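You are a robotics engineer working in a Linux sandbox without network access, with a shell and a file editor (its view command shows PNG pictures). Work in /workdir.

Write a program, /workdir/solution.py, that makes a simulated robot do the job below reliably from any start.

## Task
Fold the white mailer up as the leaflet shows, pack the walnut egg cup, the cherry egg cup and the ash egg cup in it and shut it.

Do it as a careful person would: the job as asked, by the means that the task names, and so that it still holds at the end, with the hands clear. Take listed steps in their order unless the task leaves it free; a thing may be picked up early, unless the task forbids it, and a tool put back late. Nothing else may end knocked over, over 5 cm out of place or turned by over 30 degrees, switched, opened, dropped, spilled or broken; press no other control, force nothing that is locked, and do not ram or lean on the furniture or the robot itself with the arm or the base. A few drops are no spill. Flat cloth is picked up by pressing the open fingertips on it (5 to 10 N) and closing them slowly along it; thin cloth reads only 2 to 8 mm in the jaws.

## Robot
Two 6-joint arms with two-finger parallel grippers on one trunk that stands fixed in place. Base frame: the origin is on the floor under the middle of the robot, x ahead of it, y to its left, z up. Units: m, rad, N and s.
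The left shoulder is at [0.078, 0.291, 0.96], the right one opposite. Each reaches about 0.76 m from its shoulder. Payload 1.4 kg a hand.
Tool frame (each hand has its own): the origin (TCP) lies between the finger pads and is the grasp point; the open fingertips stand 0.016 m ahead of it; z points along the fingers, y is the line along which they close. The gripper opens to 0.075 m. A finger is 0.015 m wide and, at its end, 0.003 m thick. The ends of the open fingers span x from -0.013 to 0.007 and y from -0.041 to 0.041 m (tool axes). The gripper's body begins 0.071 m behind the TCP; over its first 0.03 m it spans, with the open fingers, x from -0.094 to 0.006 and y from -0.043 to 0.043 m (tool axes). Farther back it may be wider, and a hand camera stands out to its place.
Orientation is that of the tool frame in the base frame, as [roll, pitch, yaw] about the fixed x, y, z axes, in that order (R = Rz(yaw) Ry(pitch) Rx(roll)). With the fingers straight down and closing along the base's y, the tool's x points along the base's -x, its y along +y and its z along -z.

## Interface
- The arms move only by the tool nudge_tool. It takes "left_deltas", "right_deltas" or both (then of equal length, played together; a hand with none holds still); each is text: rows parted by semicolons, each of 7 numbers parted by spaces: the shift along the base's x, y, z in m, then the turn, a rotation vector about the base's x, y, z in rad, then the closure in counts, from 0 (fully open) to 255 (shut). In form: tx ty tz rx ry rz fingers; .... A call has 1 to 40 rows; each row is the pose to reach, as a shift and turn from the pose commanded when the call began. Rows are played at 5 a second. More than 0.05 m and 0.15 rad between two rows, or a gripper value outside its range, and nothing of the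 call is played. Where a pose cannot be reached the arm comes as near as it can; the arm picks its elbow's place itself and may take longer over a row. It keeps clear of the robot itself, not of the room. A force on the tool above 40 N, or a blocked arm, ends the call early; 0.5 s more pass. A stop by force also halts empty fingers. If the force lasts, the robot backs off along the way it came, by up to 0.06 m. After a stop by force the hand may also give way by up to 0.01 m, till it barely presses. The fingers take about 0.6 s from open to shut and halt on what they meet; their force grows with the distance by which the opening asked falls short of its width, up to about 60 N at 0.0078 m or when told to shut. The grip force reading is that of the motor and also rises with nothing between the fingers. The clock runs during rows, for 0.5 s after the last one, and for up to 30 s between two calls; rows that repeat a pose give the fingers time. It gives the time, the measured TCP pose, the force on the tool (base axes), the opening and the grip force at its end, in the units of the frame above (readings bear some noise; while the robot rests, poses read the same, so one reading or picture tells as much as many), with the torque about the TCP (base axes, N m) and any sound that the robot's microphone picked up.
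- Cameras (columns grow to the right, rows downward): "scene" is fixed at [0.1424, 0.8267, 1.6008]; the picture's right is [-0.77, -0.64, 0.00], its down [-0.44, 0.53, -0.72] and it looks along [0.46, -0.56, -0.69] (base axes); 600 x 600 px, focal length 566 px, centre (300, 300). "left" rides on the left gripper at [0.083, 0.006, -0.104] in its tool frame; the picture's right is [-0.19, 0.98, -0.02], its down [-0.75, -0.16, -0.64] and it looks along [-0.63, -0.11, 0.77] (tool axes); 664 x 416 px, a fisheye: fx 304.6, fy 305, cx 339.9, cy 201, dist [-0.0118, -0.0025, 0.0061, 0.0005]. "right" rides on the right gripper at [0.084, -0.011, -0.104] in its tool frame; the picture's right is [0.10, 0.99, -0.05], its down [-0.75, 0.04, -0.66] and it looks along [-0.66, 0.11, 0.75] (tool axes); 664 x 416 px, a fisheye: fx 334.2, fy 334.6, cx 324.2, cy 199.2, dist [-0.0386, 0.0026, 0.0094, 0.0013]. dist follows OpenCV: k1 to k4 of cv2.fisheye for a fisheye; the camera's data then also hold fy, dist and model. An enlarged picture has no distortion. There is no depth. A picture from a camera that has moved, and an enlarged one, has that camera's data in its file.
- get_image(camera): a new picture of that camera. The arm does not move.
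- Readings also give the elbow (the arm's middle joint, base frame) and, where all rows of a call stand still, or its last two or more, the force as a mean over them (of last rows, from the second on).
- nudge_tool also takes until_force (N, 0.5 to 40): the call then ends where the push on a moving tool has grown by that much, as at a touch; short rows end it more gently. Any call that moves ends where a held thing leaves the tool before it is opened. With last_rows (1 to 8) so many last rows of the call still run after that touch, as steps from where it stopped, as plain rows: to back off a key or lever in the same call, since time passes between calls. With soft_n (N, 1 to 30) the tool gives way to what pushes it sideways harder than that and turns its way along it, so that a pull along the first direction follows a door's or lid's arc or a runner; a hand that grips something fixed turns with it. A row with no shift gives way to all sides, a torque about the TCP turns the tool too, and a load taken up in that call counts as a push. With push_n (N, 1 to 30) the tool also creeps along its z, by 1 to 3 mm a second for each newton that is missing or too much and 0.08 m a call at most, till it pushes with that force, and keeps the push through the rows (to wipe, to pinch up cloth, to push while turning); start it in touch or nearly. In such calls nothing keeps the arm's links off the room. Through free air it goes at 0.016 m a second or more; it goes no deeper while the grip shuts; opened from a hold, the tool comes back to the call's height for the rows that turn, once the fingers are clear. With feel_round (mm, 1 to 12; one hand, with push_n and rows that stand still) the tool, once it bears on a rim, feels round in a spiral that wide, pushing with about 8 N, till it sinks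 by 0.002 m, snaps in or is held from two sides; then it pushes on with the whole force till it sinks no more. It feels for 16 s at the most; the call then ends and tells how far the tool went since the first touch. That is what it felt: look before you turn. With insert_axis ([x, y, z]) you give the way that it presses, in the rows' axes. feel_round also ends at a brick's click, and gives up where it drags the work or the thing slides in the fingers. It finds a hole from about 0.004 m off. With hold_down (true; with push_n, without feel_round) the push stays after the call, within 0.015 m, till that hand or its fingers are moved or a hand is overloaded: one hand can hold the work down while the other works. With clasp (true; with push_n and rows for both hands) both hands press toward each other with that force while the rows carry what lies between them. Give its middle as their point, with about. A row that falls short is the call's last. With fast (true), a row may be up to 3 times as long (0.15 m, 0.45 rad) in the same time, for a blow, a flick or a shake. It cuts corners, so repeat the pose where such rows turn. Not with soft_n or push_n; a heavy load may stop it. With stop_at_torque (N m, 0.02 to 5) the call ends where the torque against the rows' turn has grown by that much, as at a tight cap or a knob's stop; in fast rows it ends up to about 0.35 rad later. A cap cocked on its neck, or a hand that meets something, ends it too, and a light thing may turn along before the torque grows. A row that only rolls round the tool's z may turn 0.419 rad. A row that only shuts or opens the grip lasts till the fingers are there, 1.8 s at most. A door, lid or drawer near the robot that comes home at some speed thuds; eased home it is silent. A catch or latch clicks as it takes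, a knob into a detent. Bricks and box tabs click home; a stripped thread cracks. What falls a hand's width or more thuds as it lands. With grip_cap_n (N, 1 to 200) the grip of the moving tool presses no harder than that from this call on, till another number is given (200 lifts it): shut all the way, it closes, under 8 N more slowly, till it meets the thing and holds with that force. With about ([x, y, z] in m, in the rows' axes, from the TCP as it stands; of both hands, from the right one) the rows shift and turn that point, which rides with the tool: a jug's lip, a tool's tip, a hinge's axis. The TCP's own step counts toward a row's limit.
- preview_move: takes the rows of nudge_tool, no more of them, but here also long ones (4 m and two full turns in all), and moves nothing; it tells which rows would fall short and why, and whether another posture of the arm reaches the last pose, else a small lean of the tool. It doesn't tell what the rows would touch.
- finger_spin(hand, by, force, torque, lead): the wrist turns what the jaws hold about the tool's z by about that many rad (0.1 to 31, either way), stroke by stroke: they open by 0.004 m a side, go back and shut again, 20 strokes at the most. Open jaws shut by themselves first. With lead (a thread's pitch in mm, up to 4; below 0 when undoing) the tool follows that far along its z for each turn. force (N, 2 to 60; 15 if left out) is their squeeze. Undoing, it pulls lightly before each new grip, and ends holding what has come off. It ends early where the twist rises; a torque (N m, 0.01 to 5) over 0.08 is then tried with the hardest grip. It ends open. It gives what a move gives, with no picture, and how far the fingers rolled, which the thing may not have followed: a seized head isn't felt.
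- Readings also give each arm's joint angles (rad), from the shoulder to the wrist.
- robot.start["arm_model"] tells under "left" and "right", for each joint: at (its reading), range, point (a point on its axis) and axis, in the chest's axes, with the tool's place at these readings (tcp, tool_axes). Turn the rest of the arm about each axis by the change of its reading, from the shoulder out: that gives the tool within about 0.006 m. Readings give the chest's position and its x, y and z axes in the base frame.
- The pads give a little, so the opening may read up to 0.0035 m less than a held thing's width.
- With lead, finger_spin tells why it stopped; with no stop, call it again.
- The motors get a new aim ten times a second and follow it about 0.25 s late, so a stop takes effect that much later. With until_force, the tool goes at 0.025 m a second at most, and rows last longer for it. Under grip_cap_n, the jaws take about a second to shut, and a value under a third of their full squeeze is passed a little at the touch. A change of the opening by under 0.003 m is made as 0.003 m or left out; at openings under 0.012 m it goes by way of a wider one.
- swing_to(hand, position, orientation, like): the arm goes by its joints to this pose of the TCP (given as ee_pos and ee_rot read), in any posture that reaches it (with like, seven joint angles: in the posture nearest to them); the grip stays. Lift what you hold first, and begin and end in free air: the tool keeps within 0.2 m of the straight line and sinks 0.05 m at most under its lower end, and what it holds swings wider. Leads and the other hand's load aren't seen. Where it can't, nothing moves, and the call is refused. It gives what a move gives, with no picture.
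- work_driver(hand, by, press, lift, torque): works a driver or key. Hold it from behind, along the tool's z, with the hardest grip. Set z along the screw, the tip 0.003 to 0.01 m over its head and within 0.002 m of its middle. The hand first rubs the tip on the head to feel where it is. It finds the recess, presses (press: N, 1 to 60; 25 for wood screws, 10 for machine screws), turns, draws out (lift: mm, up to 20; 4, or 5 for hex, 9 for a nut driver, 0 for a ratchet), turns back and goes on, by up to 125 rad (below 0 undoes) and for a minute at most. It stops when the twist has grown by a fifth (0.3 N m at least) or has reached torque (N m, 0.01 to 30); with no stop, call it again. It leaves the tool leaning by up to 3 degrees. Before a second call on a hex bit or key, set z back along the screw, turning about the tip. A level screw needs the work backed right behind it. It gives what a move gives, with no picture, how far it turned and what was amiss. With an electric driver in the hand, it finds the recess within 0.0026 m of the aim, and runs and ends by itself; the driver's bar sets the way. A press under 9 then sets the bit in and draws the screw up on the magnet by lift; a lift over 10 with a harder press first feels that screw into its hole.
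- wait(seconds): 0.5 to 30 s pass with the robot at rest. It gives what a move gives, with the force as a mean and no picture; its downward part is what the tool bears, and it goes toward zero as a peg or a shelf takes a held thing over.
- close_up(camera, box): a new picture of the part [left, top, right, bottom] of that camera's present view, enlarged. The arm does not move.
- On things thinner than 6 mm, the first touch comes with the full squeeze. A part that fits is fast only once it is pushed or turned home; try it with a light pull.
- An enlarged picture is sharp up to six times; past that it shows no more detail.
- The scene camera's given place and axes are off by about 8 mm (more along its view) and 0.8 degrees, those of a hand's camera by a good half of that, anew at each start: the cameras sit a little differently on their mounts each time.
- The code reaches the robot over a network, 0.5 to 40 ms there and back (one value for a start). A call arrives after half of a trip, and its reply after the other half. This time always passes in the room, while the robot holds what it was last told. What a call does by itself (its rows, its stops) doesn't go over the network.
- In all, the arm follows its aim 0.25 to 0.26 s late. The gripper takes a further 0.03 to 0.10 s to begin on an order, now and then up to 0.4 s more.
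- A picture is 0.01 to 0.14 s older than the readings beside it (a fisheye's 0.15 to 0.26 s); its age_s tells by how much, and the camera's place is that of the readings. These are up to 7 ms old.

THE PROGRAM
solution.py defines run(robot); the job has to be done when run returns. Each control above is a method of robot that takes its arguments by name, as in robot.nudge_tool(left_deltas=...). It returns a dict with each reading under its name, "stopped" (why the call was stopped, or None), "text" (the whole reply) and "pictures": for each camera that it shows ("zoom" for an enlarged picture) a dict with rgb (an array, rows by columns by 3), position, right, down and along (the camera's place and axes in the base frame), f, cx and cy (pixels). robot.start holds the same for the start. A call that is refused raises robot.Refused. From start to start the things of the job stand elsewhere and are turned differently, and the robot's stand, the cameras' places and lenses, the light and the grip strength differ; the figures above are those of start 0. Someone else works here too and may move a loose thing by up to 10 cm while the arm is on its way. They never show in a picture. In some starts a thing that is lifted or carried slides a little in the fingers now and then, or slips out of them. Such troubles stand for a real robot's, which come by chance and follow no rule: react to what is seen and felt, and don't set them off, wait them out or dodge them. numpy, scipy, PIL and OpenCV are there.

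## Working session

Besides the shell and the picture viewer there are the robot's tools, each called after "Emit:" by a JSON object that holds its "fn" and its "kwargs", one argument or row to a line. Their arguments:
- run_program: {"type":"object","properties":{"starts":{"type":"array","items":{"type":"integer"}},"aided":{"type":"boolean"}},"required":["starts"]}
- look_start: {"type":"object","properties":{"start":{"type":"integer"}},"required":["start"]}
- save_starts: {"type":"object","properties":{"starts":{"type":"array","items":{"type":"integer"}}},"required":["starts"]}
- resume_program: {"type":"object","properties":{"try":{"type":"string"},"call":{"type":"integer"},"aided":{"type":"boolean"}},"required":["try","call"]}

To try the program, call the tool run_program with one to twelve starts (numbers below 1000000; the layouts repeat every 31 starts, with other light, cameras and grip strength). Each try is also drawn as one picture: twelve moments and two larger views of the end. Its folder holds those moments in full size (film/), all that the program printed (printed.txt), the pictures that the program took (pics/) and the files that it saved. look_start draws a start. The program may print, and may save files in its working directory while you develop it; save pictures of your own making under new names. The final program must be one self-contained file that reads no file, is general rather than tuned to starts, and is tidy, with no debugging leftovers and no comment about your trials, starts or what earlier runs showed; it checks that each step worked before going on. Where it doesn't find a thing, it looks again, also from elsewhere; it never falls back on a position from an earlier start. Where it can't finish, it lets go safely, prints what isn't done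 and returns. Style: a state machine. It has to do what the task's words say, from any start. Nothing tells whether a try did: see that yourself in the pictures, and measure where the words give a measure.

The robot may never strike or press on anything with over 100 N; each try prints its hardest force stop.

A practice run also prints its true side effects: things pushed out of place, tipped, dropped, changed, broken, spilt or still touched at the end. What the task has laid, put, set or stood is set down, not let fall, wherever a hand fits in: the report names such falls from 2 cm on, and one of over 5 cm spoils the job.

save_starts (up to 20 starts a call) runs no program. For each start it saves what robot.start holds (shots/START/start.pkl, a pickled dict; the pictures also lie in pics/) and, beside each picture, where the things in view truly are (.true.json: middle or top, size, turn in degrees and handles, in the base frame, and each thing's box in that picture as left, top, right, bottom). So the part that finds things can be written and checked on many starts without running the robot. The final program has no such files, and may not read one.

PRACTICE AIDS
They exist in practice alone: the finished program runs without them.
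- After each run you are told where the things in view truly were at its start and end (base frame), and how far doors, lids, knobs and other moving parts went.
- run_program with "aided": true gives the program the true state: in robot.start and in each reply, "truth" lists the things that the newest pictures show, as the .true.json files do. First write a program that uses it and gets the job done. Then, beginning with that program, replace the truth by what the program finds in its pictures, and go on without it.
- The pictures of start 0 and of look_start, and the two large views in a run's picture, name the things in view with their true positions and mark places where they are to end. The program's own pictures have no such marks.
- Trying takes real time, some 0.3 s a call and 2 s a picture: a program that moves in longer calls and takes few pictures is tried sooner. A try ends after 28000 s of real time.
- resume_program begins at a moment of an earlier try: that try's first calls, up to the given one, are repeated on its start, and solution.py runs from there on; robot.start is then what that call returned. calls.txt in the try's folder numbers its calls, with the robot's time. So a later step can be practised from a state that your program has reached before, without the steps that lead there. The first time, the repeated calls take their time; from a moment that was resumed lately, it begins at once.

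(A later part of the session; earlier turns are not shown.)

```bash
cd /workdir && cat src/60_hands.py src/69_porter.py
```

```text
# ---------------------------------------------------------------- what the hands can do

Key = namedtuple("Key", "way mailer touching")
Plan = namedtuple("Plan", "margin option q swept")
Task = namedtuple("Task", "side motion options brace holds roll during", defaults=(None, (), 0, slice(None)))
Team = namedtuple("Team", "margin work held")


def leaning(toward, degrees, camera):
    """Tool axes with the fingers down, the hand leaning toward one side and its camera on another."""
    return turn(np.cross(Z, unit(toward)), degrees) @ axes(-Z, camera)


def attitude(side, toward, lean, camera):
    """The same in the mailer's axes, for either side: bearings count from outward (0) by the front (90)."""
    outward, sense = X * SIGN[side], -SIGN[side]
    return leaning(turn(Z, sense * toward) @ outward, lean, turn(Z, sense * camera) @ outward)


def tip_at(point, r, tip=TIP):
    return pose(point - r @ tip, r)


def withdrawn(key, distance):
    return key._replace(way=Way(key.way.pose @ pose(-distance * Z), key.way.gap, pace=15))


def moving(crease):
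    return [name for name, carried in zip(NAMES, CARRIED[crease]) if carried]


def backed(mailer, name, spot, r, finger=0):
    """The shut hand (axes r), or one finger of it, with its tip behind a spot of a panel and just touching it."""
    placed = mailer.placement(name)
    tool = tip_at(apply(placed, [spot[0], spot[1], 0]), r)
    skin = np.where(FINGER_SKIN * Y * finger < 0, 0, FINGER_SKIN)
    skin = apply(invert(placed) @ tool, skin)
    under = panel_at(skin)
    return shifted(tool, -skin[under == NAMES.index(name), 2].max(initial=0) * placed[:3, 2])


def caged(mailer, name, spot, r, slack=0.0):
    """The jaws round a folded crease: one fingertip on a spot of the flap, the other finger behind its parent."""
    parent = PANELS[name].parent
    across = r[:, 1] @ mailer.placement(parent)[:3, 2]
    tool = backed(mailer, name, spot, r, np.sign(across))
    face = apply(invert(mailer.placement(parent)) @ tool, FINGER_SKIN * [1, 0, 1])
    over = (panel_at(face) == NAMES.index(parent)) | (FINGER_SKIN[:, 2] == TIP[2])
    gap = np.clip(face[over, 2].max() / abs(across) + slack, 0, OPEN)
    return Key(Way(tool @ pose(-np.sign(across) * gap / 2 * Y), gap, pace=5), mailer, moving(parent))


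class Hands(Rig):
    """Plans motions for one or both hands, holds the mailer and moves it about."""
    ENOUGH, TIGHT = 8.0, -3.0

    def rate(self, side, keys, option=None):
        """How much room an arm has all through a motion; None if it can't make it."""
        arm, margin, swept, first = self.arms[side], 99.0, [], None
        for way, mailer, touching in keys:
            q = self.posture(side, way.pose)
            if q is None:
                return None
            loaded = q + arm.give(q, np.array(way.force, float))
            if (loaded < arm.chain.limits[:, 0]).any() or (loaded > arm.chain.limits[:, 1]).any():
                return None
            first = q if first is None else first
            balls = arm.chain.balls(q, way.gap)
            margin = min(margin, self.room(balls) - 4, mailer.gap(balls, touching))
            margin = min(margin, self.elbow_room(arm.nominal.balls(loaded, way.gap)))
            if way.force[2] < -3:
                margin = min(margin, self.bench.depth(apply(way.pose, TIP)) - 3)
            sunk = balls[balls[:, 2] < self.mailer.frame[2, 3] - 3]
            margin = (-self.bench.depth(sunk) - sunk[:, 3] - 5).min(initial=margin)
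            swept.append(balls)
            if margin < self.TIGHT:
                return None
        return Plan(margin, option, first, np.array(swept))

    def plans(self, side, motion, options, others=None, count=1):
        """The first options under which a motion has room enough, else the roomiest."""
        found = []
        for option in options:
            plan = self.rate(side, motion(*option), option)
            if plan and others is not None:
                plan = plan._replace(margin=min(plan.margin, ball_gap(np.vstack(plan.swept), others) - 10))
            found += [plan] if plan else []
            if sum(p.margin >= self.ENOUGH for p in found) >= count:
                break
        return sorted(found, key=lambda p: -min(p.margin, self.ENOUGH))[:count]

    def park(self, side):
        """Takes a hand aside, where its arm hides least of the mailer from the scene camera."""
        self.let_go(side)
        arm, view = self.arms[side], View(self.first_pictures["scene"])

        def shown(q):
            view.put(view.given, arm.chain.balls(q, OPEN))
            return view.shows(place(self.mailer.placements(), EDGE_PANEL, EDGE_POINT)).mean().round(1)

        spots = [np.array([x, -SIGN[side] * 550, 1000]) for x in ((240, 80) if side == "left" else (240,))]
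        q = max((self.posture(side, pose(spot, axes(-Z, arm.chain.points[0] - spot)), 0) for spot in spots), key=shown)
        if np.abs(q - arm.q).max() > 0.1:
            self.travel(side, q, arm.gap)

    def vantage(self, side, target, worth, ranges=(190, 330), count=25):
        """Takes a hand to where worth(view, q) is highest among random views of a target."""
        self.let_go(side)
        arm, found = self.arms[side], []
        other = self.arms[OTHER[side]].balls()
        view, home = View(self.first_pictures[side]), (arm.chain.points[0] - target) * [1, 1, 0]
        for _ in range(2500):
            lean, roll = self.random.normal(0, 75, 2)
            r = leaning(turn(Z, lean) @ home, self.random.uniform(0, 60), turn(Z, roll) @ home)
            sight = r @ arm.mount[:3, :3] @ unit([self.random.uniform(-0.4, 0.4), self.random.uniform(-0.35, 0), 1])
            tool = tip_at(target - self.random.uniform(*ranges) * sight, r, arm.mount[:3, 3])
            q = self.posture(side, tool) if tool[2, 3] > self.mailer.frame[2, 3] + 75 + self.caution else None
            if q is None:
                continue
            balls = arm.chain.balls(q, OPEN)
            if min(self.room(balls), min(self.mailer.gap(balls), ball_gap(balls, other) - 10) - self.caution) > 15:
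                view.put(tool @ arm.mount, np.vstack([balls, other]))
                found.append((worth(view, q), q))
                if len(found) == count:
                    break
        if not found:
            raise Trouble(f"the {side} hand finds no place to look from")
        self.travel(side, max(found, key=lambda entry: entry[0])[1], OPEN)

    def inspect(self, side, *names):
        """Lets go and looks at the mailer from where its place and some creases show best."""
        arm, names = self.arms[side], [name for name in set(names).union(*self.rivals) if not name.endswith(("top", "inner"))]

        def worth(view, q):
            pivot = arm.chain.forward(q)[0][:3, 3]
            fit = Fit(view, self.mailer, pivot, np.diag([25] * 3 + [0.0004] * 3), self.doubt)
            edges = Outline(view, self.mailer)
            jacobian = fit.jacobian(edges) * (np.where(edges.free, 0.6, 0.3) * np.minimum(edges.facing / 0.45, 1) ** 3)[:, None]
            doubt = np.degrees(np.sqrt(np.diag(np.linalg.inv(jacobian.T @ jacobian + fit.prior))[5:]))
            return (min(edges.free.sum(), 300) / 100 - sum(np.log(0.6 + doubt[NAMES.index(name)]) for name in names)
                    - 0.15 * np.linalg.norm(q - arm.q))

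        for attempt, clear in enumerate((0.83, 0.78, 0.74, 0.7, 0.6)):
            self.doubt.update({name: max(self.doubt[name], min(4 * attempt, 9)) for name in NAMES[1:] if self.loose(name)})
            self.doubt.update({name: max(self.doubt[name], 4) for name in names})
            self.vantage(side, apply(self.mailer.frame, [0, 20, 40]), worth, (250, 370))
            fit = self.locate(side)
            known = self.mailer.angles["lid"] > 80 or all(self.doubt[name] < 2.5 + attempt for name in names)
            if fit and fit.found.mean() > clear and known:
                self.rivals = []
                return
            if not fit:
                self.park(OTHER[side])
                self.locate("scene")
        raise Trouble("the mailer doesn't look as it should")

    def follow(self, side, keys):
        if not self.move(side, *(key.way for key in keys)):
            raise Trouble(f"the {side} hand was stopped")

    def approach(self, side, q, gap):
        """Takes a hand to the start of a motion and makes sure that the mailer is still where it was."""
        frame = self.mailer.frame
        self.travel(side, q, gap)
        self.settle(side)
        if not any(self.locate(camera) for camera in (side, OTHER[side], "scene")):
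            raise Trouble("the mailer isn't to be seen where it was")
        if np.linalg.norm(difference(self.mailer.frame, frame) * [1, 1, 1, 150, 150, 150]) > 25:
            raise Trouble("the mailer has moved")

    def hold(self, side, brace, plan):
        self.let_go(side)
        self.approach(side, plan.q, brace(side, *plan.option)[0].way.gap)
        keys = brace(side, *plan.option)
        self.holding[side] = plan.option, keys[0].way.gap, 48
        self.follow(side, keys)
        self.expect({name: min(a, 90) for name, a in keys[-1].mailer.angles.items() if a != self.mailer.angles[name]}, 3)

    def let_go(self, side):
        """A hand that is at the card eases off, opens and draws back."""
        if side in self.holding:
            arm, (_, gap, reach) = self.arms[side], self.holding.pop(side)
            tool, gap = arm.tool(), max(gap, arm.gap)
            outs = [shifted(tool, share * reach * unit(up * Z - tool[:3, 2])) for share in (1, 0.6) for up in (0, 0.7, 3)]
            out = next((out for out in outs if self.posture(side, out, 0.01) is not None), tool)
            self.move(side, *(Way(tool, width) for width in np.linspace(arm.gap, gap, 3)),
                      Way(shifted(tool, 0.3 * (out - tool)[:3, 3]), gap), Way(out, gap, pace=15), grip_cap_n=200)

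    def rolling(self, side, tool, degrees):
        """Where a holding hand goes to lift the other hand's side of the mailer."""
        return Way(self.mailer.rolled(OTHER[side], degrees).frame @ invert(self.mailer.frame) @ tool)

    def arrange(self, task):
        """The roomiest plans for a task's working and holding hand."""
        helper, best = OTHER[task.side], Team(-99, None, None)
        kept = self.holding.get(helper, [None])[0]
        for work in self.plans(task.side, task.motion, task.options, count=3 if task.brace else 1):
            if not task.brace:
                return Team(work.margin, work, None)
            states = [key.mailer for key in task.motion(*work.option)[task.during]]

            def holding(*option):
                keys = task.brace(helper, *option)
                way, mailer, touching = keys[-1]
                mine = {name: a for name, a in mailer.angles.items() if a != self.mailer.angles[name]}
                keys += [Key(self.rolling(helper, way.pose, task.roll), mailer.rolled(task.side, task.roll), touching)]
                return keys + [Key(way, mailer.folded(state.angles | mine), touching) for state in states[::-2]]

            holds = sorted(task.holds, key=lambda option: option != kept)
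            for held in self.plans(helper, holding, holds, np.vstack(work.swept[task.during])):
                if min(work.margin, held.margin) > best.margin:
                    best = Team(min(work.margin, held.margin), work, held)
            if best.margin >= min(self.ENOUGH, work.margin):
                break
        return best

    def prepare(self, task, gap=0, reach=48):
        """One hand takes hold, the other goes to its start; gives its keys. It will let go by gap and draw back by reach."""
        side, helper = task.side, OTHER[task.side]
        margin, work, held = self.arrange(task)
        if margin < self.TIGHT:
            raise Trouble("the arms have no room")
        self.let_go(side)
        if not held:
            if helper in self.holding or ball_gap(self.arms[helper].balls(), np.vstack(work.swept)) < 40:
                self.park(helper)
        elif self.holding.get(helper, [None])[0] != held.option:
            if ball_gap(self.arms[side].balls(), np.vstack(held.swept)) < 40:
                self.park(side)
            self.hold(helper, task.brace, held)
        self.approach(side, work.q, task.motion(*work.option)[0].way.gap)
        self.holding[side] = work.option, gap, reach
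        return task.motion(*work.option)


# ---------------------------------------------------------------- moving things about

class Porter(Tasks):
    """Brings the mailer to where a task has room, and finds and carries the cups."""
    DRAG_SPOTS = [(0, 20), (0, 85), (0, -72), (0, 170), (0, 248)] + mirrored([(103, 185), (176, 0), (118, 0), (112, 82), (112, -72)])

    def leeway(self, mailer, shifts=np.zeros(3)):
        """How far a mailer stays from the things on the table and from tipping over its edge."""
        points = place(mailer.placements(), EDGE_PANEL[::4], EDGE_POINT[::4]) + shifts[..., None, :]
        free = self.bench.clearance(points)
        for foot in self.cups:
            free = np.minimum(free, np.linalg.norm((points - foot)[..., :2], axis=-1) - 30)
        return np.minimum(free.min(-1), self.bench.depth(points.mean(-2)) - 50)

    def best_place(self, frames, tasks):
        """The first of the frames in which all tasks have room, else the roomiest; and its margin."""
        mailer, best = self.mailer, (self.TIGHT, None)
        for frame in frames:
            self.mailer, margin = Mailer(frame, mailer.angles), 99
            if frame is mailer.frame or self.leeway(self.mailer) > 12:
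                for task in tasks:
                    margin = min(margin, self.arrange(task).margin) if margin > best[0] else margin
                best = (margin, frame) if margin > best[0] else best
                if best[0] > (1 if frame is mailer.frame else 3):
                    break
        self.mailer = mailer
        return best

    def path(self, goal):
        """Frames in which the mailer passes the things on the table on its way to a goal."""
        start, frames, aside = self.mailer.frame, [], np.zeros(3)
        middle = apply(invert(start), place(self.mailer.placements(), EDGE_PANEL, EDGE_POINT).mean(0))
        shift, angle = apply(goal, middle) - apply(start, middle), np.degrees(difference(goal, start)[5])
        count = int(np.ceil(max(abs(angle) / 6, np.linalg.norm(shift) / 15, 1)))
        shifts = level(np.mgrid[-160:161:8, -160:161:8].reshape(2, -1).T, 0)
        ends = [self.leeway(Mailer(frame, self.mailer.angles)) for frame in (start, goal)]
        for k in range(1, count):
            frame = shifted(about(apply(start, middle), turn(Z, angle * k / count)) @ start, shift * k / count)
            need = min(20, ends[0] + 5 * k, ends[1] + 5 * (count - k))
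            lack = np.maximum(need - self.leeway(Mailer(frame, self.mailer.angles), shifts), 0)
            aside = shifts[np.argmin(8 * lack + np.linalg.norm(shifts - aside * (1 - 1 / (count - k + 1)), axis=1))]
            frames.append(shifted(frame, aside))
        return frames + [goal]

    def on_table(self, y, depth, yaw=0.0):
        """The frame that lies a depth behind the table's edge."""
        x = (depth - self.bench.depth(y * Y)) / self.bench.inward[0]
        return pose([x, y, self.mailer.frame[2, 3]], turn(Z, yaw))

    def make_room(self, frames, *tasks):
        """Moves the mailer toward one of the frames until the tasks have room."""
        goal = self.best_place([self.mailer.frame, *frames], tasks)[1]
        for _ in range(14):
            if goal is None:
                raise Trouble("there is no place for the next fold")
            if np.linalg.norm(difference(goal, self.mailer.frame) * [1, 1, 0, 0, 0, 150]) < 7:
                return
            self.inspect(self.drag(self.path(goal)) if self.mailer.angles["front"] < 30 else self.carry(self.path(goal)))
            if self.best_place([self.mailer.frame], tasks)[0] > 1:
                return
        raise Trouble("the mailer doesn't get to its place")

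    def drag_plans(self, frames, sides):
        """Plans for one hand, or for two that press far apart, to slide the blank through the frames; or None."""
        plans = [[plan for spot in self.DRAG_SPOTS
                  for plan in self.plans(side, functools.partial(self.dragging, side, frames), [(spot, 15), (spot, 30), (spot, 42)])
                  if plan.margin > 2] for side in sides]

        def apart(team):
            return np.linalg.norm(np.subtract(team[0].option[0], team[-1].option[0]))

        for team in sorted(itertools.product(*plans), key=apart, reverse=True):
            if len(team) == 1 or apart(team) > 220 and all(ball_gap(a, b) > 20 for a, b in zip(team[0].swept, team[1].swept)):
                return dict(zip(sides, team))
        return None

    def drag(self, frames):
        """Slides the flat blank through as many of the frames as the hands can; one hand alone can't turn it."""
        start = self.mailer.frame
        unturned = [pose(frame[:3, 3], start[:3, :3]) for frame in frames]
        for sides, count in itertools.product((SIDES, ["left"], ["right"]), (7, 5, 3, 2, 1)):
            way = [start] + (frames if sides is SIDES else unturned)[:count]
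            plans = self.drag_plans(way, sides)
            if plans:
                break
        else:
            raise Trouble("the hands can't slide the blank")
        ways = {}
        for side, plan in plans.items():
            self.let_go(OTHER[side])
            if not ways and ball_gap(self.arms[OTHER[side]].balls(), np.vstack(plan.swept)) < 30:
                self.park(OTHER[side])
            self.let_go(side)
            self.approach(side, plan.q, 0)
            ways[side] = [key.way for key in self.dragging(side, way, *plan.option)]
        self.holding = {side: (None, 0, 60) for side in sides}
        self.play({side: self.arms[side].rows(ways[side][:4]) for side in sides})
        self.play({side: self.arms[side].rows(ways[side][4:], 2) for side in sides})
        self.rests_at(way[-1], 15, 6)
        self.play({side: self.arms[side].rows([Way(self.arms[side].tool())], 4) for side in sides})
        for side in sides:
            self.let_go(side)
        return sides[-1]

    def carry(self, frames):
        """A hand carries the mailer by its front wall through as many of the frames as it can; gives that hand."""
        for share, side in itertools.product((1, 0.6, 0.3), SIDES[::-1]):
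            way = frames[:int(np.ceil(share * len(frames)))]
            task = self.carry_task(side, way)
            if self.arrange(task).margin > 0:
                keys = self.prepare(task, 36)
                self.follow(side, keys[:-1])
                self.rests_at(way[-1], 6, 3)
                return side
        raise Trouble("no hand can carry the mailer")

    def search_cups(self):
        """Looks over the table, first where cups were last seen, until all three are accounted for."""
        likely = np.mean([foot[1] for foot in self.cups] or [self.mailer.frame[1, 3] - 330])
        cells = np.array([self.on_table(y, depth)[:3, 3] for y in range(-700, 600, 40) for depth in range(20, 400, 40)])
        unseen = np.exp(-np.abs(cells[:, 1] - likely) / 200 - self.bench.depth(cells) / 400) * (self.bench.clearance(cells) > 10)
        neighbours = np.linalg.norm(cells[:, None] - cells, axis=2) < 130

        def shown(view):
            rims = cells[:, None] + [[x, y, CUP_HEIGHT] for x in (-20, 20) for y in (-20, 20)]
            return view.shows(rims).all(1) & (unit(view.camera[:3, 3] - cells)[:, 2] > 0.7)

        self.cups = []
        for _ in range(10):
            if len(self.cups + self.packed) == 3:
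                return
            target = cells[np.argmax(neighbours @ unseen)]
            side = "left" if target[1] > 200 else "right"
            try:
                self.vantage(side, target, lambda view, q: unseen @ shown(view), (260, 360))
            except Trouble:
                unseen *= np.linalg.norm(cells - target, axis=1) > 100
                continue
            view = self.view(side)
            unseen *= np.where(shown(view), 0.08, 1)
            for foot in self.cups_near(view, target, 300):
                self.note_cup(foot)
        raise Trouble("not all egg cups were found")

    def note_cup(self, foot):
        if len(self.cups + self.packed) < 3 and ball_gap(CUP_BALLS + [*foot, 0], self.cup_balls()) > -14:
            if self.mailer.holds(foot):
                self.packed.append(apply(invert(self.mailer.frame), foot))
            else:
                self.cups.append(foot)

    def cups_near(self, view, point, reach):
        found = find_cups([view], self.bench, point - reach - 30, point + reach + 30)
        return [foot for clearness, foot in found if clearness > 0.53 and np.linalg.norm((foot - point)[:2]) < reach]

    def cup_plans(self, side, foot, spots):
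        """The roomiest way to take up a cup and set it on one of the spots, the hand leaning the same at both."""
        best, rolls = Team(-99, None, None), sorted(range(0, 360, 15), key=lambda roll: abs(roll - 180))
        for lean in (12, 24, 36, 0):
            for take in self.plans(side, self.gripping, [(foot, roll, lean, OPEN) for roll in rolls]):
                for put in self.plans(side, self.gripping, [(spot, roll, lean, 56) for spot in spots for roll in rolls]):
                    best = max(best, Team(min(take.margin, put.margin), take, put), key=lambda team: team.margin)
            if best.margin > 5:
                break
        return best

    def move_cup(self, index, spots, lift):
        """Carries a cup, lifted by so much, to one of the spots and sees that it stands there."""
        foot = self.cups.pop(index)
        for side in SIDES[::-1]:
            margin, take, put = self.cup_plans(side, foot, spots)
            if margin > self.TIGHT:
                break
        else:
            raise Trouble("an egg cup is out of reach")
        arm, spot = self.arms[side], put.option[0]
        self.park(OTHER[side])
        self.let_go(side)
        self.travel(side, take.q, OPEN)
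        self.settle(side)
        keys = self.gripping(self.sight_cup(side, foot), *take.option[1:])
        self.holding[side], self.taken_from = (None, OPEN, 60), keys[-1].way.pose
        self.follow(side, keys)
        self.move(side, Way(keys[-1].way.pose))
        self.check_grip(side)
        self.move(side, Way(shifted(keys[-1].way.pose, lift * Z)))
        self.check_grip(side)
        tool = self.gripping(*put.option)[-1].way.pose
        self.travel(side, arm.chain.inverse(shifted(tool, lift * Z), put.q)[0], 0)
        self.settle(side)
        if self.mailer.holds(spot):
            frame = self.mailer.frame
            self.approach(side, arm.aim, 0)
            tool, spot = self.mailer.frame @ invert(frame) @ tool, apply(self.mailer.frame @ invert(frame), spot)
        self.check_grip(side)
        self.set_down(side, tool)
        self.note_cup(self.sight_cup(side, spot))

    def sight_cup(self, side, foot):
        for seen in self.cups_near(self.view(side), foot, 20):
            return seen
        raise Trouble("an egg cup isn't where it should be")

    def check_grip(self, side):
        arm = self.arms[side]
        arm.laden = 28 < arm.opening < 50
        if not arm.laden:
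            raise Trouble("no egg cup is in the jaws")

    def set_down(self, side, tool):
        arm = self.arms[side]
        self.move(side, Way(shifted(tool, 15 * Z), pace=10), Way(tool, pace=5), Way(tool, force=-3 * Z))
        tool, gap = arm.tool(), arm.opening + 14
        self.move(side, Way(tool), Way(tool, gap), Way(tool, gap), Way(tool @ pose(-20 * Z), gap), Way(shifted(tool, 70 * Z), gap),
                  Way(shifted(tool, 70 * Z), OPEN))
        arm.laden = False
        del self.holding[side]
```

```bash
cd /workdir && cat src/50_rig.py; cat mk.sh dry.sh dryall.sh sum.sh; ls dev; cat dev/short.py dev/full.py
```

```text
# ---------------------------------------------------------------- the robot

class Trouble(Exception):
    """A step did not work out."""


Way = namedtuple("Way", "pose gap force pace", defaults=(0.0, (0, 0, 0), 8.0))
TOUCHED = (3, 1.5), (12, 6), (45, 12)


class Belief:
    """A Kalman filter over the arms' errors, the scene camera's error and the mailer's place (x, y, z, yaw)."""
    PARTS = {"left": slice(0, 54), "right": slice(54, 108), "scene": slice(108, 114), "mailer": slice(114, 118)}
    PASSING = np.array([0.004, 0.002, 0.002, 0.004, 0.004, 0.004])

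    def __init__(self):
        def twists(shift, angle):
            return [shift] * 3 + [angle] * 3
        arm = [0.044] * 6 + list(self.PASSING) + twists(5.5, 0.011) + twists(1.1, 0.005) * 5 + twists(1.5, 0.006)
        self.mean = np.zeros(118)
        self.cover = np.diag(np.square(arm * 2 + twists(18, 0.014) + [60, 60, 60, 0.06]))

    def __getitem__(self, part):
        return self.mean[self.PARTS[part]]

    def frame(self):
        return pose(self["mailer"][:3], rotvec(Z * self["mailer"][3]))

    def put(self, frame):
        self["mailer"][:] = [*frame[:3, 3], np.arctan2(frame[1, 0], frame[0, 0])]

    def loosen(self, shift, degrees):
        part = self.PARTS["mailer"]
        self.cover[part, part] += np.diag([shift, shift, 0, np.radians(degrees)]) ** 2

    def travelled(self, side, distance):
        """An arm's passing errors are forgotten as its joints move."""
        index = self.PARTS[side].start + np.arange(6, 12)
        kept = np.exp(-distance / 0.3)
        self.mean[index] *= kept
        self.cover[index] *= kept
        self.cover[:, index] *= kept
        self.cover[index, index] += (1 - kept ** 2) * self.PASSING ** 2

    def expect(self, camera, sensitivity, pivot, held=False):
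        """How the state moves a camera against the mailer, and the spread of that motion."""
        model = np.zeros((6, len(self.mean)))
        model[:, self.PARTS[camera]] = sensitivity
        model[:, self.PARTS["mailer"]] = -lever(np.eye(3), self["mailer"][:3], pivot)[:, [0, 1, 2, 5]]
        rocking = lever(np.eye(3), self["mailer"][:3], pivot) * [0.5, 0.5, 0.5, 0.004, 0.004, 0.002]
        rocking[:, 2:5] *= 4 if held else 1
        return model, model @ self.cover @ model.T + rocking @ rocking.T

    def update(self, model, spread, step, cover):
        gain = self.cover @ model.T @ np.linalg.inv(spread)
        self.mean += gain @ step
        self.cover -= gain @ (spread - cover) @ gain.T
        self.cover = (self.cover + self.cover.T) / 2


class Arm:
    """One arm's readings, its last command and its calibrated kinematics."""
    STIFFNESS = np.array([80, 80, 80, 10, 10, 10]) * 1000.0
    FRICTION = np.array([0.0025, 0.0055, 0.004, 0.0035, 0.004, 0.004])

    def __init__(self, start, side):
        self.side = side
        self.nominal = self.chain = Chain(start, side)
        self.take(start)
        self.mount = invert(self.read) @ View(start["pictures"][side]).given
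        self.sent, self.aim, self.seen_at = self.read, self.q, self.q
        self.sag, self.drag, self.push = np.zeros(6), np.zeros(6), np.zeros(3)
        self.gap, self.lost, self.laden = OPEN, False, False

    def take(self, reply):
        turned = Rotation.from_euler("xyz", reply[self.side + "_ee_rot"]).as_matrix()
        self.read = pose(np.array(reply[self.side + "_ee_pos"]) * 1000, turned)
        self.joints = list(reply[self.side + "_joint angles"])
        self.q = np.array(self.joints)[Chain.JOINTS]
        self.opening = reply[self.side + "_opening"] * 1000
        self.force = np.array(reply[self.side + "_contact_force"])

    def lose_track(self, pushing):
        """A call was cut short: the command is guessed from where the arm stands."""
        self.aim, self.push, self.lost = self.q, self.push * pushing, True
        self.sent = self.nominal.forward(self.q + self.give(self.q, self.push))[0]

    def tool(self):
        return self.chain.forward(self.q)[0]

    def aimed(self):
        return self.chain.forward(self.aim)[0]

    def astray(self):
        return np.linalg.norm(apply(self.tool(), TIP) - apply(self.aimed(), TIP))

    def balls(self, q=None, gap=None):
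        """Balls that cover the arm and a cup in its jaws."""
        q, gap = (self.q, self.opening) if q is None else (q, gap)
        balls = self.chain.balls(q, gap)
        return np.vstack([balls, CUP_BALLS + [*apply(self.chain.forward(q)[0], PAD) - CUP_GRIP * Z, 0]]) if self.laden else balls

    def give(self, q, push):
        """How far the soft joints yield while the fingertips push with a force."""
        tool, jacobian, _ = self.chain.forward(q)
        return jacobian.T @ np.r_[push, np.cross(tool[:3, :3] @ TIP, push)] / self.STIFFNESS

    def rows(self, ways, each=0):
        """Joint angles, gap and fingertip force, five times a second, on straight lines through the ways."""
        rows, q, last, gap, push = [], self.aim, self.aimed(), self.gap, self.push
        for way in ways:
            step, more = difference(way.pose, last), np.array(way.force) - push
            size = np.linalg.norm(step[:3]) + 3 * np.linalg.norm(more)
            count = each or int(np.ceil(max(size / way.pace, np.linalg.norm(step[3:]) / min(0.1, way.pace / 70), 1)))
            for k in range(1, count + 1):
                q, miss = self.chain.inverse(moved(last, step * k / count), q)
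                if miss > 6:
                    raise Trouble(f"the {self.side} arm can't reach")
                rows.append((q, way.gap, push + more * k / count))
            rows += rows[-1:] * (4 if gap and not way.gap else 0)
            last, gap, push = way.pose, way.gap, np.array(way.force, float)
        return rows

    def order(self, rows):
        """The rows as text, allowing for the joints' give, friction and sag."""
        lines, origin, last = [], self.sent, self.sent
        for q, self.gap, self.push in rows:
            load = self.give(q, self.push)
            self.drag = np.clip(self.drag + (q - self.aim) / 2, -self.FRICTION, self.FRICTION)
            self.aim = q
            step = difference(self.nominal.forward(np.clip(q + load + self.drag + self.sag, *self.chain.limits.T))[0], last)
            last = moved(last, step / max(1, np.linalg.norm(step[:3]) / 49, np.linalg.norm(step[3:]) / 0.145))
            step = difference(last, origin) * [0.001, 0.001, 0.001, 1, 1, 1]
            lines.append(" ".join(f"{v:.5f}" for v in step) + f" {int(round(255 * (1 - self.gap / OPEN)))}")
        self.sent = last
        return ";".join(lines)


class Rig:
    """Moves the arms, takes pictures and keeps track of the mailer."""

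    def __init__(self, robot):
        self.robot = robot
        self.arms = {side: Arm(robot.start, side) for side in SIDES}
        self.belief = Belief()
        self.mailer = None
        self.doubt, self.rivals = dict.fromkeys(NAMES[1:], 0.3), []
        self.bench, self.cups, self.packed, self.album = None, [], [], []
        self.heard = ""
        self.first_pictures = robot.start["pictures"]
        self.random = np.random.default_rng(1)
        self.holding, self.seated = {}, set()
        self.caution = 45.0

    def play(self, rows, **options):
        """Plays rows for one or both arms; tells whether they all ran. Card that slides out of the jaws doesn't end them."""
        count, first = max(map(len, rows.values())), 0
        while first < count:
            orders = {side + "_deltas": self.arms[side].order((part + part[-1:] * count)[first:min(first + 40, count)])
                      for side, part in rows.items()}
            reply = self.note(self.robot.nudge_tool(**orders, **options))
            for side in rows:
                if reply["stopped"] or side + " hand out of reach" in reply["text"]:
                    self.arms[side].lose_track(pushing=not reply["stopped"])
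            slid = re.search(r"row (\d+).*held thing left", reply["text"])
            if slid and not any(arm.laden for arm in self.arms.values()):
                first += int(slid[1])
            elif reply["stopped"] or "hand out of reach" in reply["text"]:
                return False
            else:
                first += 40
        return True

    def note(self, reply):
        self.heard += reply["text"]
        for arm in self.arms.values():
            arm.take(reply)
        return reply

    def wait(self, seconds):
        self.note(self.robot.wait(seconds=seconds))

    def regain_track(self, side):
        """In free air: commands an absolute pose, so that the arm's command is known again."""
        arm = self.arms[side]
        try:
            self.note(self.robot.swing_to(hand=side, position=list(arm.sent[:3, 3] / 1000), like=arm.joints,
                                          orientation=list(Rotation.from_matrix(arm.sent[:3, :3]).as_euler("xyz"))))
            arm.lost = False
        except self.robot.Refused:
            pass

    def move(self, side, *ways, **options):
        return self.play({side: self.arms[side].rows(ways)}, **options)

    def settle(self, side, within=2.2):
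        """In free air: learns the arm's sag until it rests where it is aimed."""
        arm = self.arms[side]
        for _ in range(2):
            if arm.astray() < within:
                break
            arm.sag = np.clip(arm.sag + 0.8 * (arm.aim - arm.q), -0.04, 0.04)
            self.play({side: [(arm.aim, arm.gap, arm.push)]})

    def view(self, camera, picture=None):
        """A new picture, with the camera put where it is believed to be."""
        view = View(picture or self.robot.get_image(camera=camera)["pictures"][camera])
        if camera == "scene":
            where = moved(view.given, self.belief["scene"])
        else:
            arm = self.arms[camera]
            self.belief.travelled(camera, np.linalg.norm(arm.q - arm.seen_at))
            arm.seen_at = arm.q
            self.recalibrate()
            where = arm.tool() @ arm.mount
        view.put(where, np.vstack([self.cup_balls()] + [arm.balls() + [0, 0, 0, 0.6 * self.caution * (side != camera)]
                                                        for side, arm in self.arms.items()]))
        return view

    def recalibrate(self):
        for side, arm in self.arms.items():
            arm.chain = arm.nominal.adjusted(self.belief[side].reshape(9, 6))

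    def fit(self, camera, view, slides=((0, 0), (12, 6), (45, 12))):
        """Finds the mailer in a view and learns from it; gives the fit, or None. It may have slid as slides say."""
        if camera == "scene":
            pivot, sensitivity = view.camera[:3, 3], np.eye(6)
        else:
            arm = self.arms[camera]
            pivot, sensitivity = arm.tool()[:3, 3], arm.chain.sensitivity(arm.q)
        tries = []
        self.expect(self.locked(), LOCKED)
        for slide, rival in itertools.product(slides, [{}] + self.rivals):
            belief = copy.deepcopy(self.belief)
            belief.loosen(*slide)
            model, spread = belief.expect(camera, sensitivity, pivot, bool(self.holding))
            fit = Fit(copy.copy(view), self.mailer.folded(rival), pivot, spread, self.doubt)
            if fit.solve():
                belief.update(model, spread, fit.step, fit.cover[:6, :6])
                tries.append((fit.evidence - 1.5 * slide[1], fit, belief, slide))
            if rival == ([{}] + self.rivals)[-1] and any(entry[1].found.mean() > 0.84 for entry in tries):
                break
        if not tries:
            return None
        _, fit, self.belief, slide = max(tries, key=lambda entry: entry[0])
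        self.recalibrate()
        view.camera = self.belief.frame() @ invert(fit.mailer.frame) @ fit.view.camera
        self.mailer = Mailer(self.belief.frame(), fit.mailer.angles)
        if self.caution:
            self.album = self.album * (slide[0] < 20) + [(view, invert(self.mailer.frame) @ view.camera)]
        else:
            self.bench.height = self.mailer.frame[2, 3]
        self.doubt = dict(zip(NAMES[1:], np.maximum(np.degrees(np.sqrt(np.diag(fit.cover)[6:])), 0.3)))
        return fit

    def look(self, camera):
        return self.fit(camera, self.view(camera))

    def locked(self):
        """The creases that finished side walls hold fast."""
        angles = {"front": 90.0, "back": 90.0} if len(self.seated) == 2 else {}
        for side in self.seated:
            angles |= side_wall(side) | {side + " front ear": 90.0, side + " back ear": 90.0}
        return angles

    def loose(self, name):
        return not (self.mailer.lies(name) or name in self.locked() or self.mailer.angles["lid"] > 80)

    def locate(self, camera):
        """Looks where the mailer is now that it has been touched."""
        self.doubt = {name: np.hypot(doubt, 1.5 if self.loose(name) else 0.2) for name, doubt in self.doubt.items()}
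        view = self.view(camera, self.enlarged() if camera == "scene" else None)
        return self.fit(camera, view, TOUCHED)

    def enlarged(self):
        """The part of the scene camera's picture that should show the mailer."""
        view, middle = View(self.first_pictures["scene"]), apply(self.mailer.frame, [0, 50, 30])
        view.camera = moved(view.given, self.belief["scene"])
        half = view.focal[0] * 290 / np.linalg.norm(middle - view.camera[:3, 3])
        centre = np.clip(view.project(middle), half, len(view.rgb) - half)
        return self.robot.close_up(camera="scene", box=[int(v) for v in (*(centre - half), *(centre + half))])["pictures"]["zoom"]

    def expect(self, angles, doubt):
        self.mailer = self.mailer.folded(angles)
        self.doubt.update(dict.fromkeys(angles, doubt))

    def intend(self, angles, doubt):
        """Notes how the next motion should leave some creases; that it leaves them alone is a rival guess."""
        self.rivals = [{name: self.mailer.angles[name] for name in angles} | rival for rival in self.rivals or [{}]]
        self.expect(angles, doubt)

    def rests_at(self, frame, shift, degrees):
        """The mailer has been moved along the table to about this frame."""
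        self.belief.put(pose([*frame[:2, 3], self.mailer.frame[2, 3]], frame[:3, :3]))
        self.belief.loosen(shift, degrees)
        self.mailer = Mailer(self.belief.frame(), self.mailer.angles)

    def elbow_room(self, balls):
        """How far an arm stays from the robot's platform."""
        return (np.linalg.norm(np.maximum(balls[:, [0, 2]] - PLATFORM, 0), axis=1) - balls[:, 3]).min()

    def room(self, balls):
        """How far an arm stays from the table, the robot's platform and the things around."""
        body = balls[balls[:, 3] > 9]
        gap = (body[:, 2] - body[:, 3]).min() - self.mailer.frame[2, 3]
        return min(gap, self.elbow_room(balls), self.bench.gap(balls) - self.caution, ball_gap(balls, self.cup_balls()))

    def cup_balls(self):
        """Balls round the cups; none once all are safe in the mailer."""
        feet = self.cups + [apply(self.mailer.frame, foot) for foot in self.packed if len(self.packed) < 3]
        return np.reshape([CUP_BALLS + [*foot, 0] for foot in feet], (-1, 4))

    def route(self, side, goal, gap):
        """Rows through free air to the joint angles goal."""
        arm = self.arms[side]
        other = self.arms[OTHER[side]].balls()

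        def clearance(q):
            balls = arm.balls(q, max(gap, arm.gap, arm.opening))
            return min(self.room(balls), (balls[:, 2] - balls[:, 3]).min() - self.mailer.frame[2, 3] - 5,
                       ball_gap(balls, other) - 8, self.mailer.gap(balls))

        def line(a, b):
            count = int(np.ceil(max(np.abs(b - a) @ [17, 15, 13, 9, 7, 5] / 1.4, np.abs(b - a).max() / 0.1, 1)))
            return [a + (b - a) * (k + 1) / count for k in range(count)]

        @functools.cache
        def lifted(end, height, outward):
            q = (arm.aim, goal)[end]
            tool = arm.chain.forward(q)[0]
            back = np.interp(tool[0, 3], [250, 550], [0, 0.6]) * max(height, outward)
            return arm.chain.inverse(shifted(tool, [-back, -SIGN[side] * outward, height]), q, 0.05)[0]

        need = min(22, clearance(arm.aim) - 2, clearance(goal) - 2)
        if arm.laden:
            with contextlib.suppress(Trouble):
                rows = arm.rows([Way(arm.chain.forward(goal)[0], gap, pace=22)])
                if all(clearance(row[0]) > need for row in rows):
                    return rows
        detours = sorted(itertools.product((0, 50, 110, 180), (0, 80, 180), repeat=2), key=sum)
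        for least, (a, b, c, d) in itertools.product((need, min(need, 9), min(need - 3, 2)), detours):
            stops = [arm.aim, lifted(0, a, b), lifted(1, c, d), goal]
            path = [q for p, n in zip(stops, stops[1:]) if n is goal or np.abs(n - p).max() > 1e-3 for q in line(p, n)]
            if all(clearance(q) > least for q in path[2::4] + path):
                return [(q, gap, np.zeros(3)) for q in path]
        raise Trouble(f"no free way for the {side} arm")

    def travel(self, side, goal, gap):
        for _ in range(2):
            if self.play({side: self.route(side, goal, gap)}):
                if self.arms[side].lost or self.arms[side].astray() > 9:
                    self.regain_track(side)
                return
        raise Trouble(f"the {side} arm was stopped on its way")

    def posture(self, side, tool, margin=0.06):
        """Joint angles for a tool pose, well inside the arm's range, or None."""
        arm = self.arms[side]
        near = arm.nominal.guess(tool)
        if np.abs(near - np.clip(near, *arm.chain.limits.T)).max() > 0.2:
            return None
        q, miss = arm.chain.inverse(tool, near, margin)
        return q if miss < 0.5 and q[2] > 0.62 else None


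#!/bin/bash
# ./mk.sh dev/eN.py [runs/X/state_N.pkl]  -> solution.py with the debug harness
cd /workdir; cat src/*.py dev/dbg.py "$1" > solution.py
if [ -n "$2" ]; then python3 -c "
import sys,base64,zlib,re
f=sys.argv[1]; print('RESUME = (%s, %r)'%(re.search(r'state_(\d+)',f)[1],base64.b64encode(zlib.compress(open(f,'rb').read())).decode()))" $2 >> solution.py; else echo "RESUME = None" >> solution.py; fi
python3 -m py_compile solution.py
#!/bin/bash
# ./dry.sh START [lines]
cd /workdir; OMP_NUM_THREADS=1 python3 dev/dry.py $1 1 >/dev/null; grep -v " look \|   cups\|^--" /tmp/dry$1/out.txt | cut -c1-150 | tail -${2:-40}
#!/bin/bash
cd /workdir; S=${@:-$(seq 0 15)}; echo $S | tr ' ' '\n' | xargs -P2 -I{} sh -c './dry.sh {} 100 > tmp/d{}.txt'
for s in $S; do echo "$s: $(grep -o 'edge [^ ]*' tmp/d$s.txt | head -1| cut -c6-) d$(grep -c drag_plans tmp/d$s.txt) $(grep best_place tmp/d$s.txt | grep -v None| awk '{printf "%s%s ", $2, $3}') $(grep PRINT tmp/d$s.txt | grep -v "is folded" | head -1 | cut -c7-60) $(grep Error tmp/d$s.txt) $(tail -1 tmp/d$s.txt | cut -c19-)"; done
#!/bin/bash
cd /workdir; date; for d in runs/$1_start*; do echo "== $d"; grep -a "MARK\|PRINT\|Error" $d/out.txt | cut -c1-80 | sed 's/=== MARK//; s/t=0 //; s/ call//; s/PRINT//; /end/!s/real=[0-9]* //; s/fold_//' | tr '\n' ';'; echo; done
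dbg.py
dry.py
dry_more.py
e1.py
e2.py
e3.py
e4.py
e5.py
e6.py
exp_base.py
full.py
kin.py
lib.py
short.py
t.py
viz.py
x1.py
x2.py
x3.py
x4.py
x5.py
x6.py
x7.py
x8.py
y1.py
Job.STEPS = {k: min(v, n) for (k, v), n in zip(Job.STEPS.items(), (3, 3, 7, 6, 4, 8, 9, 12, 5, 8, 4, 5, 3))}
```

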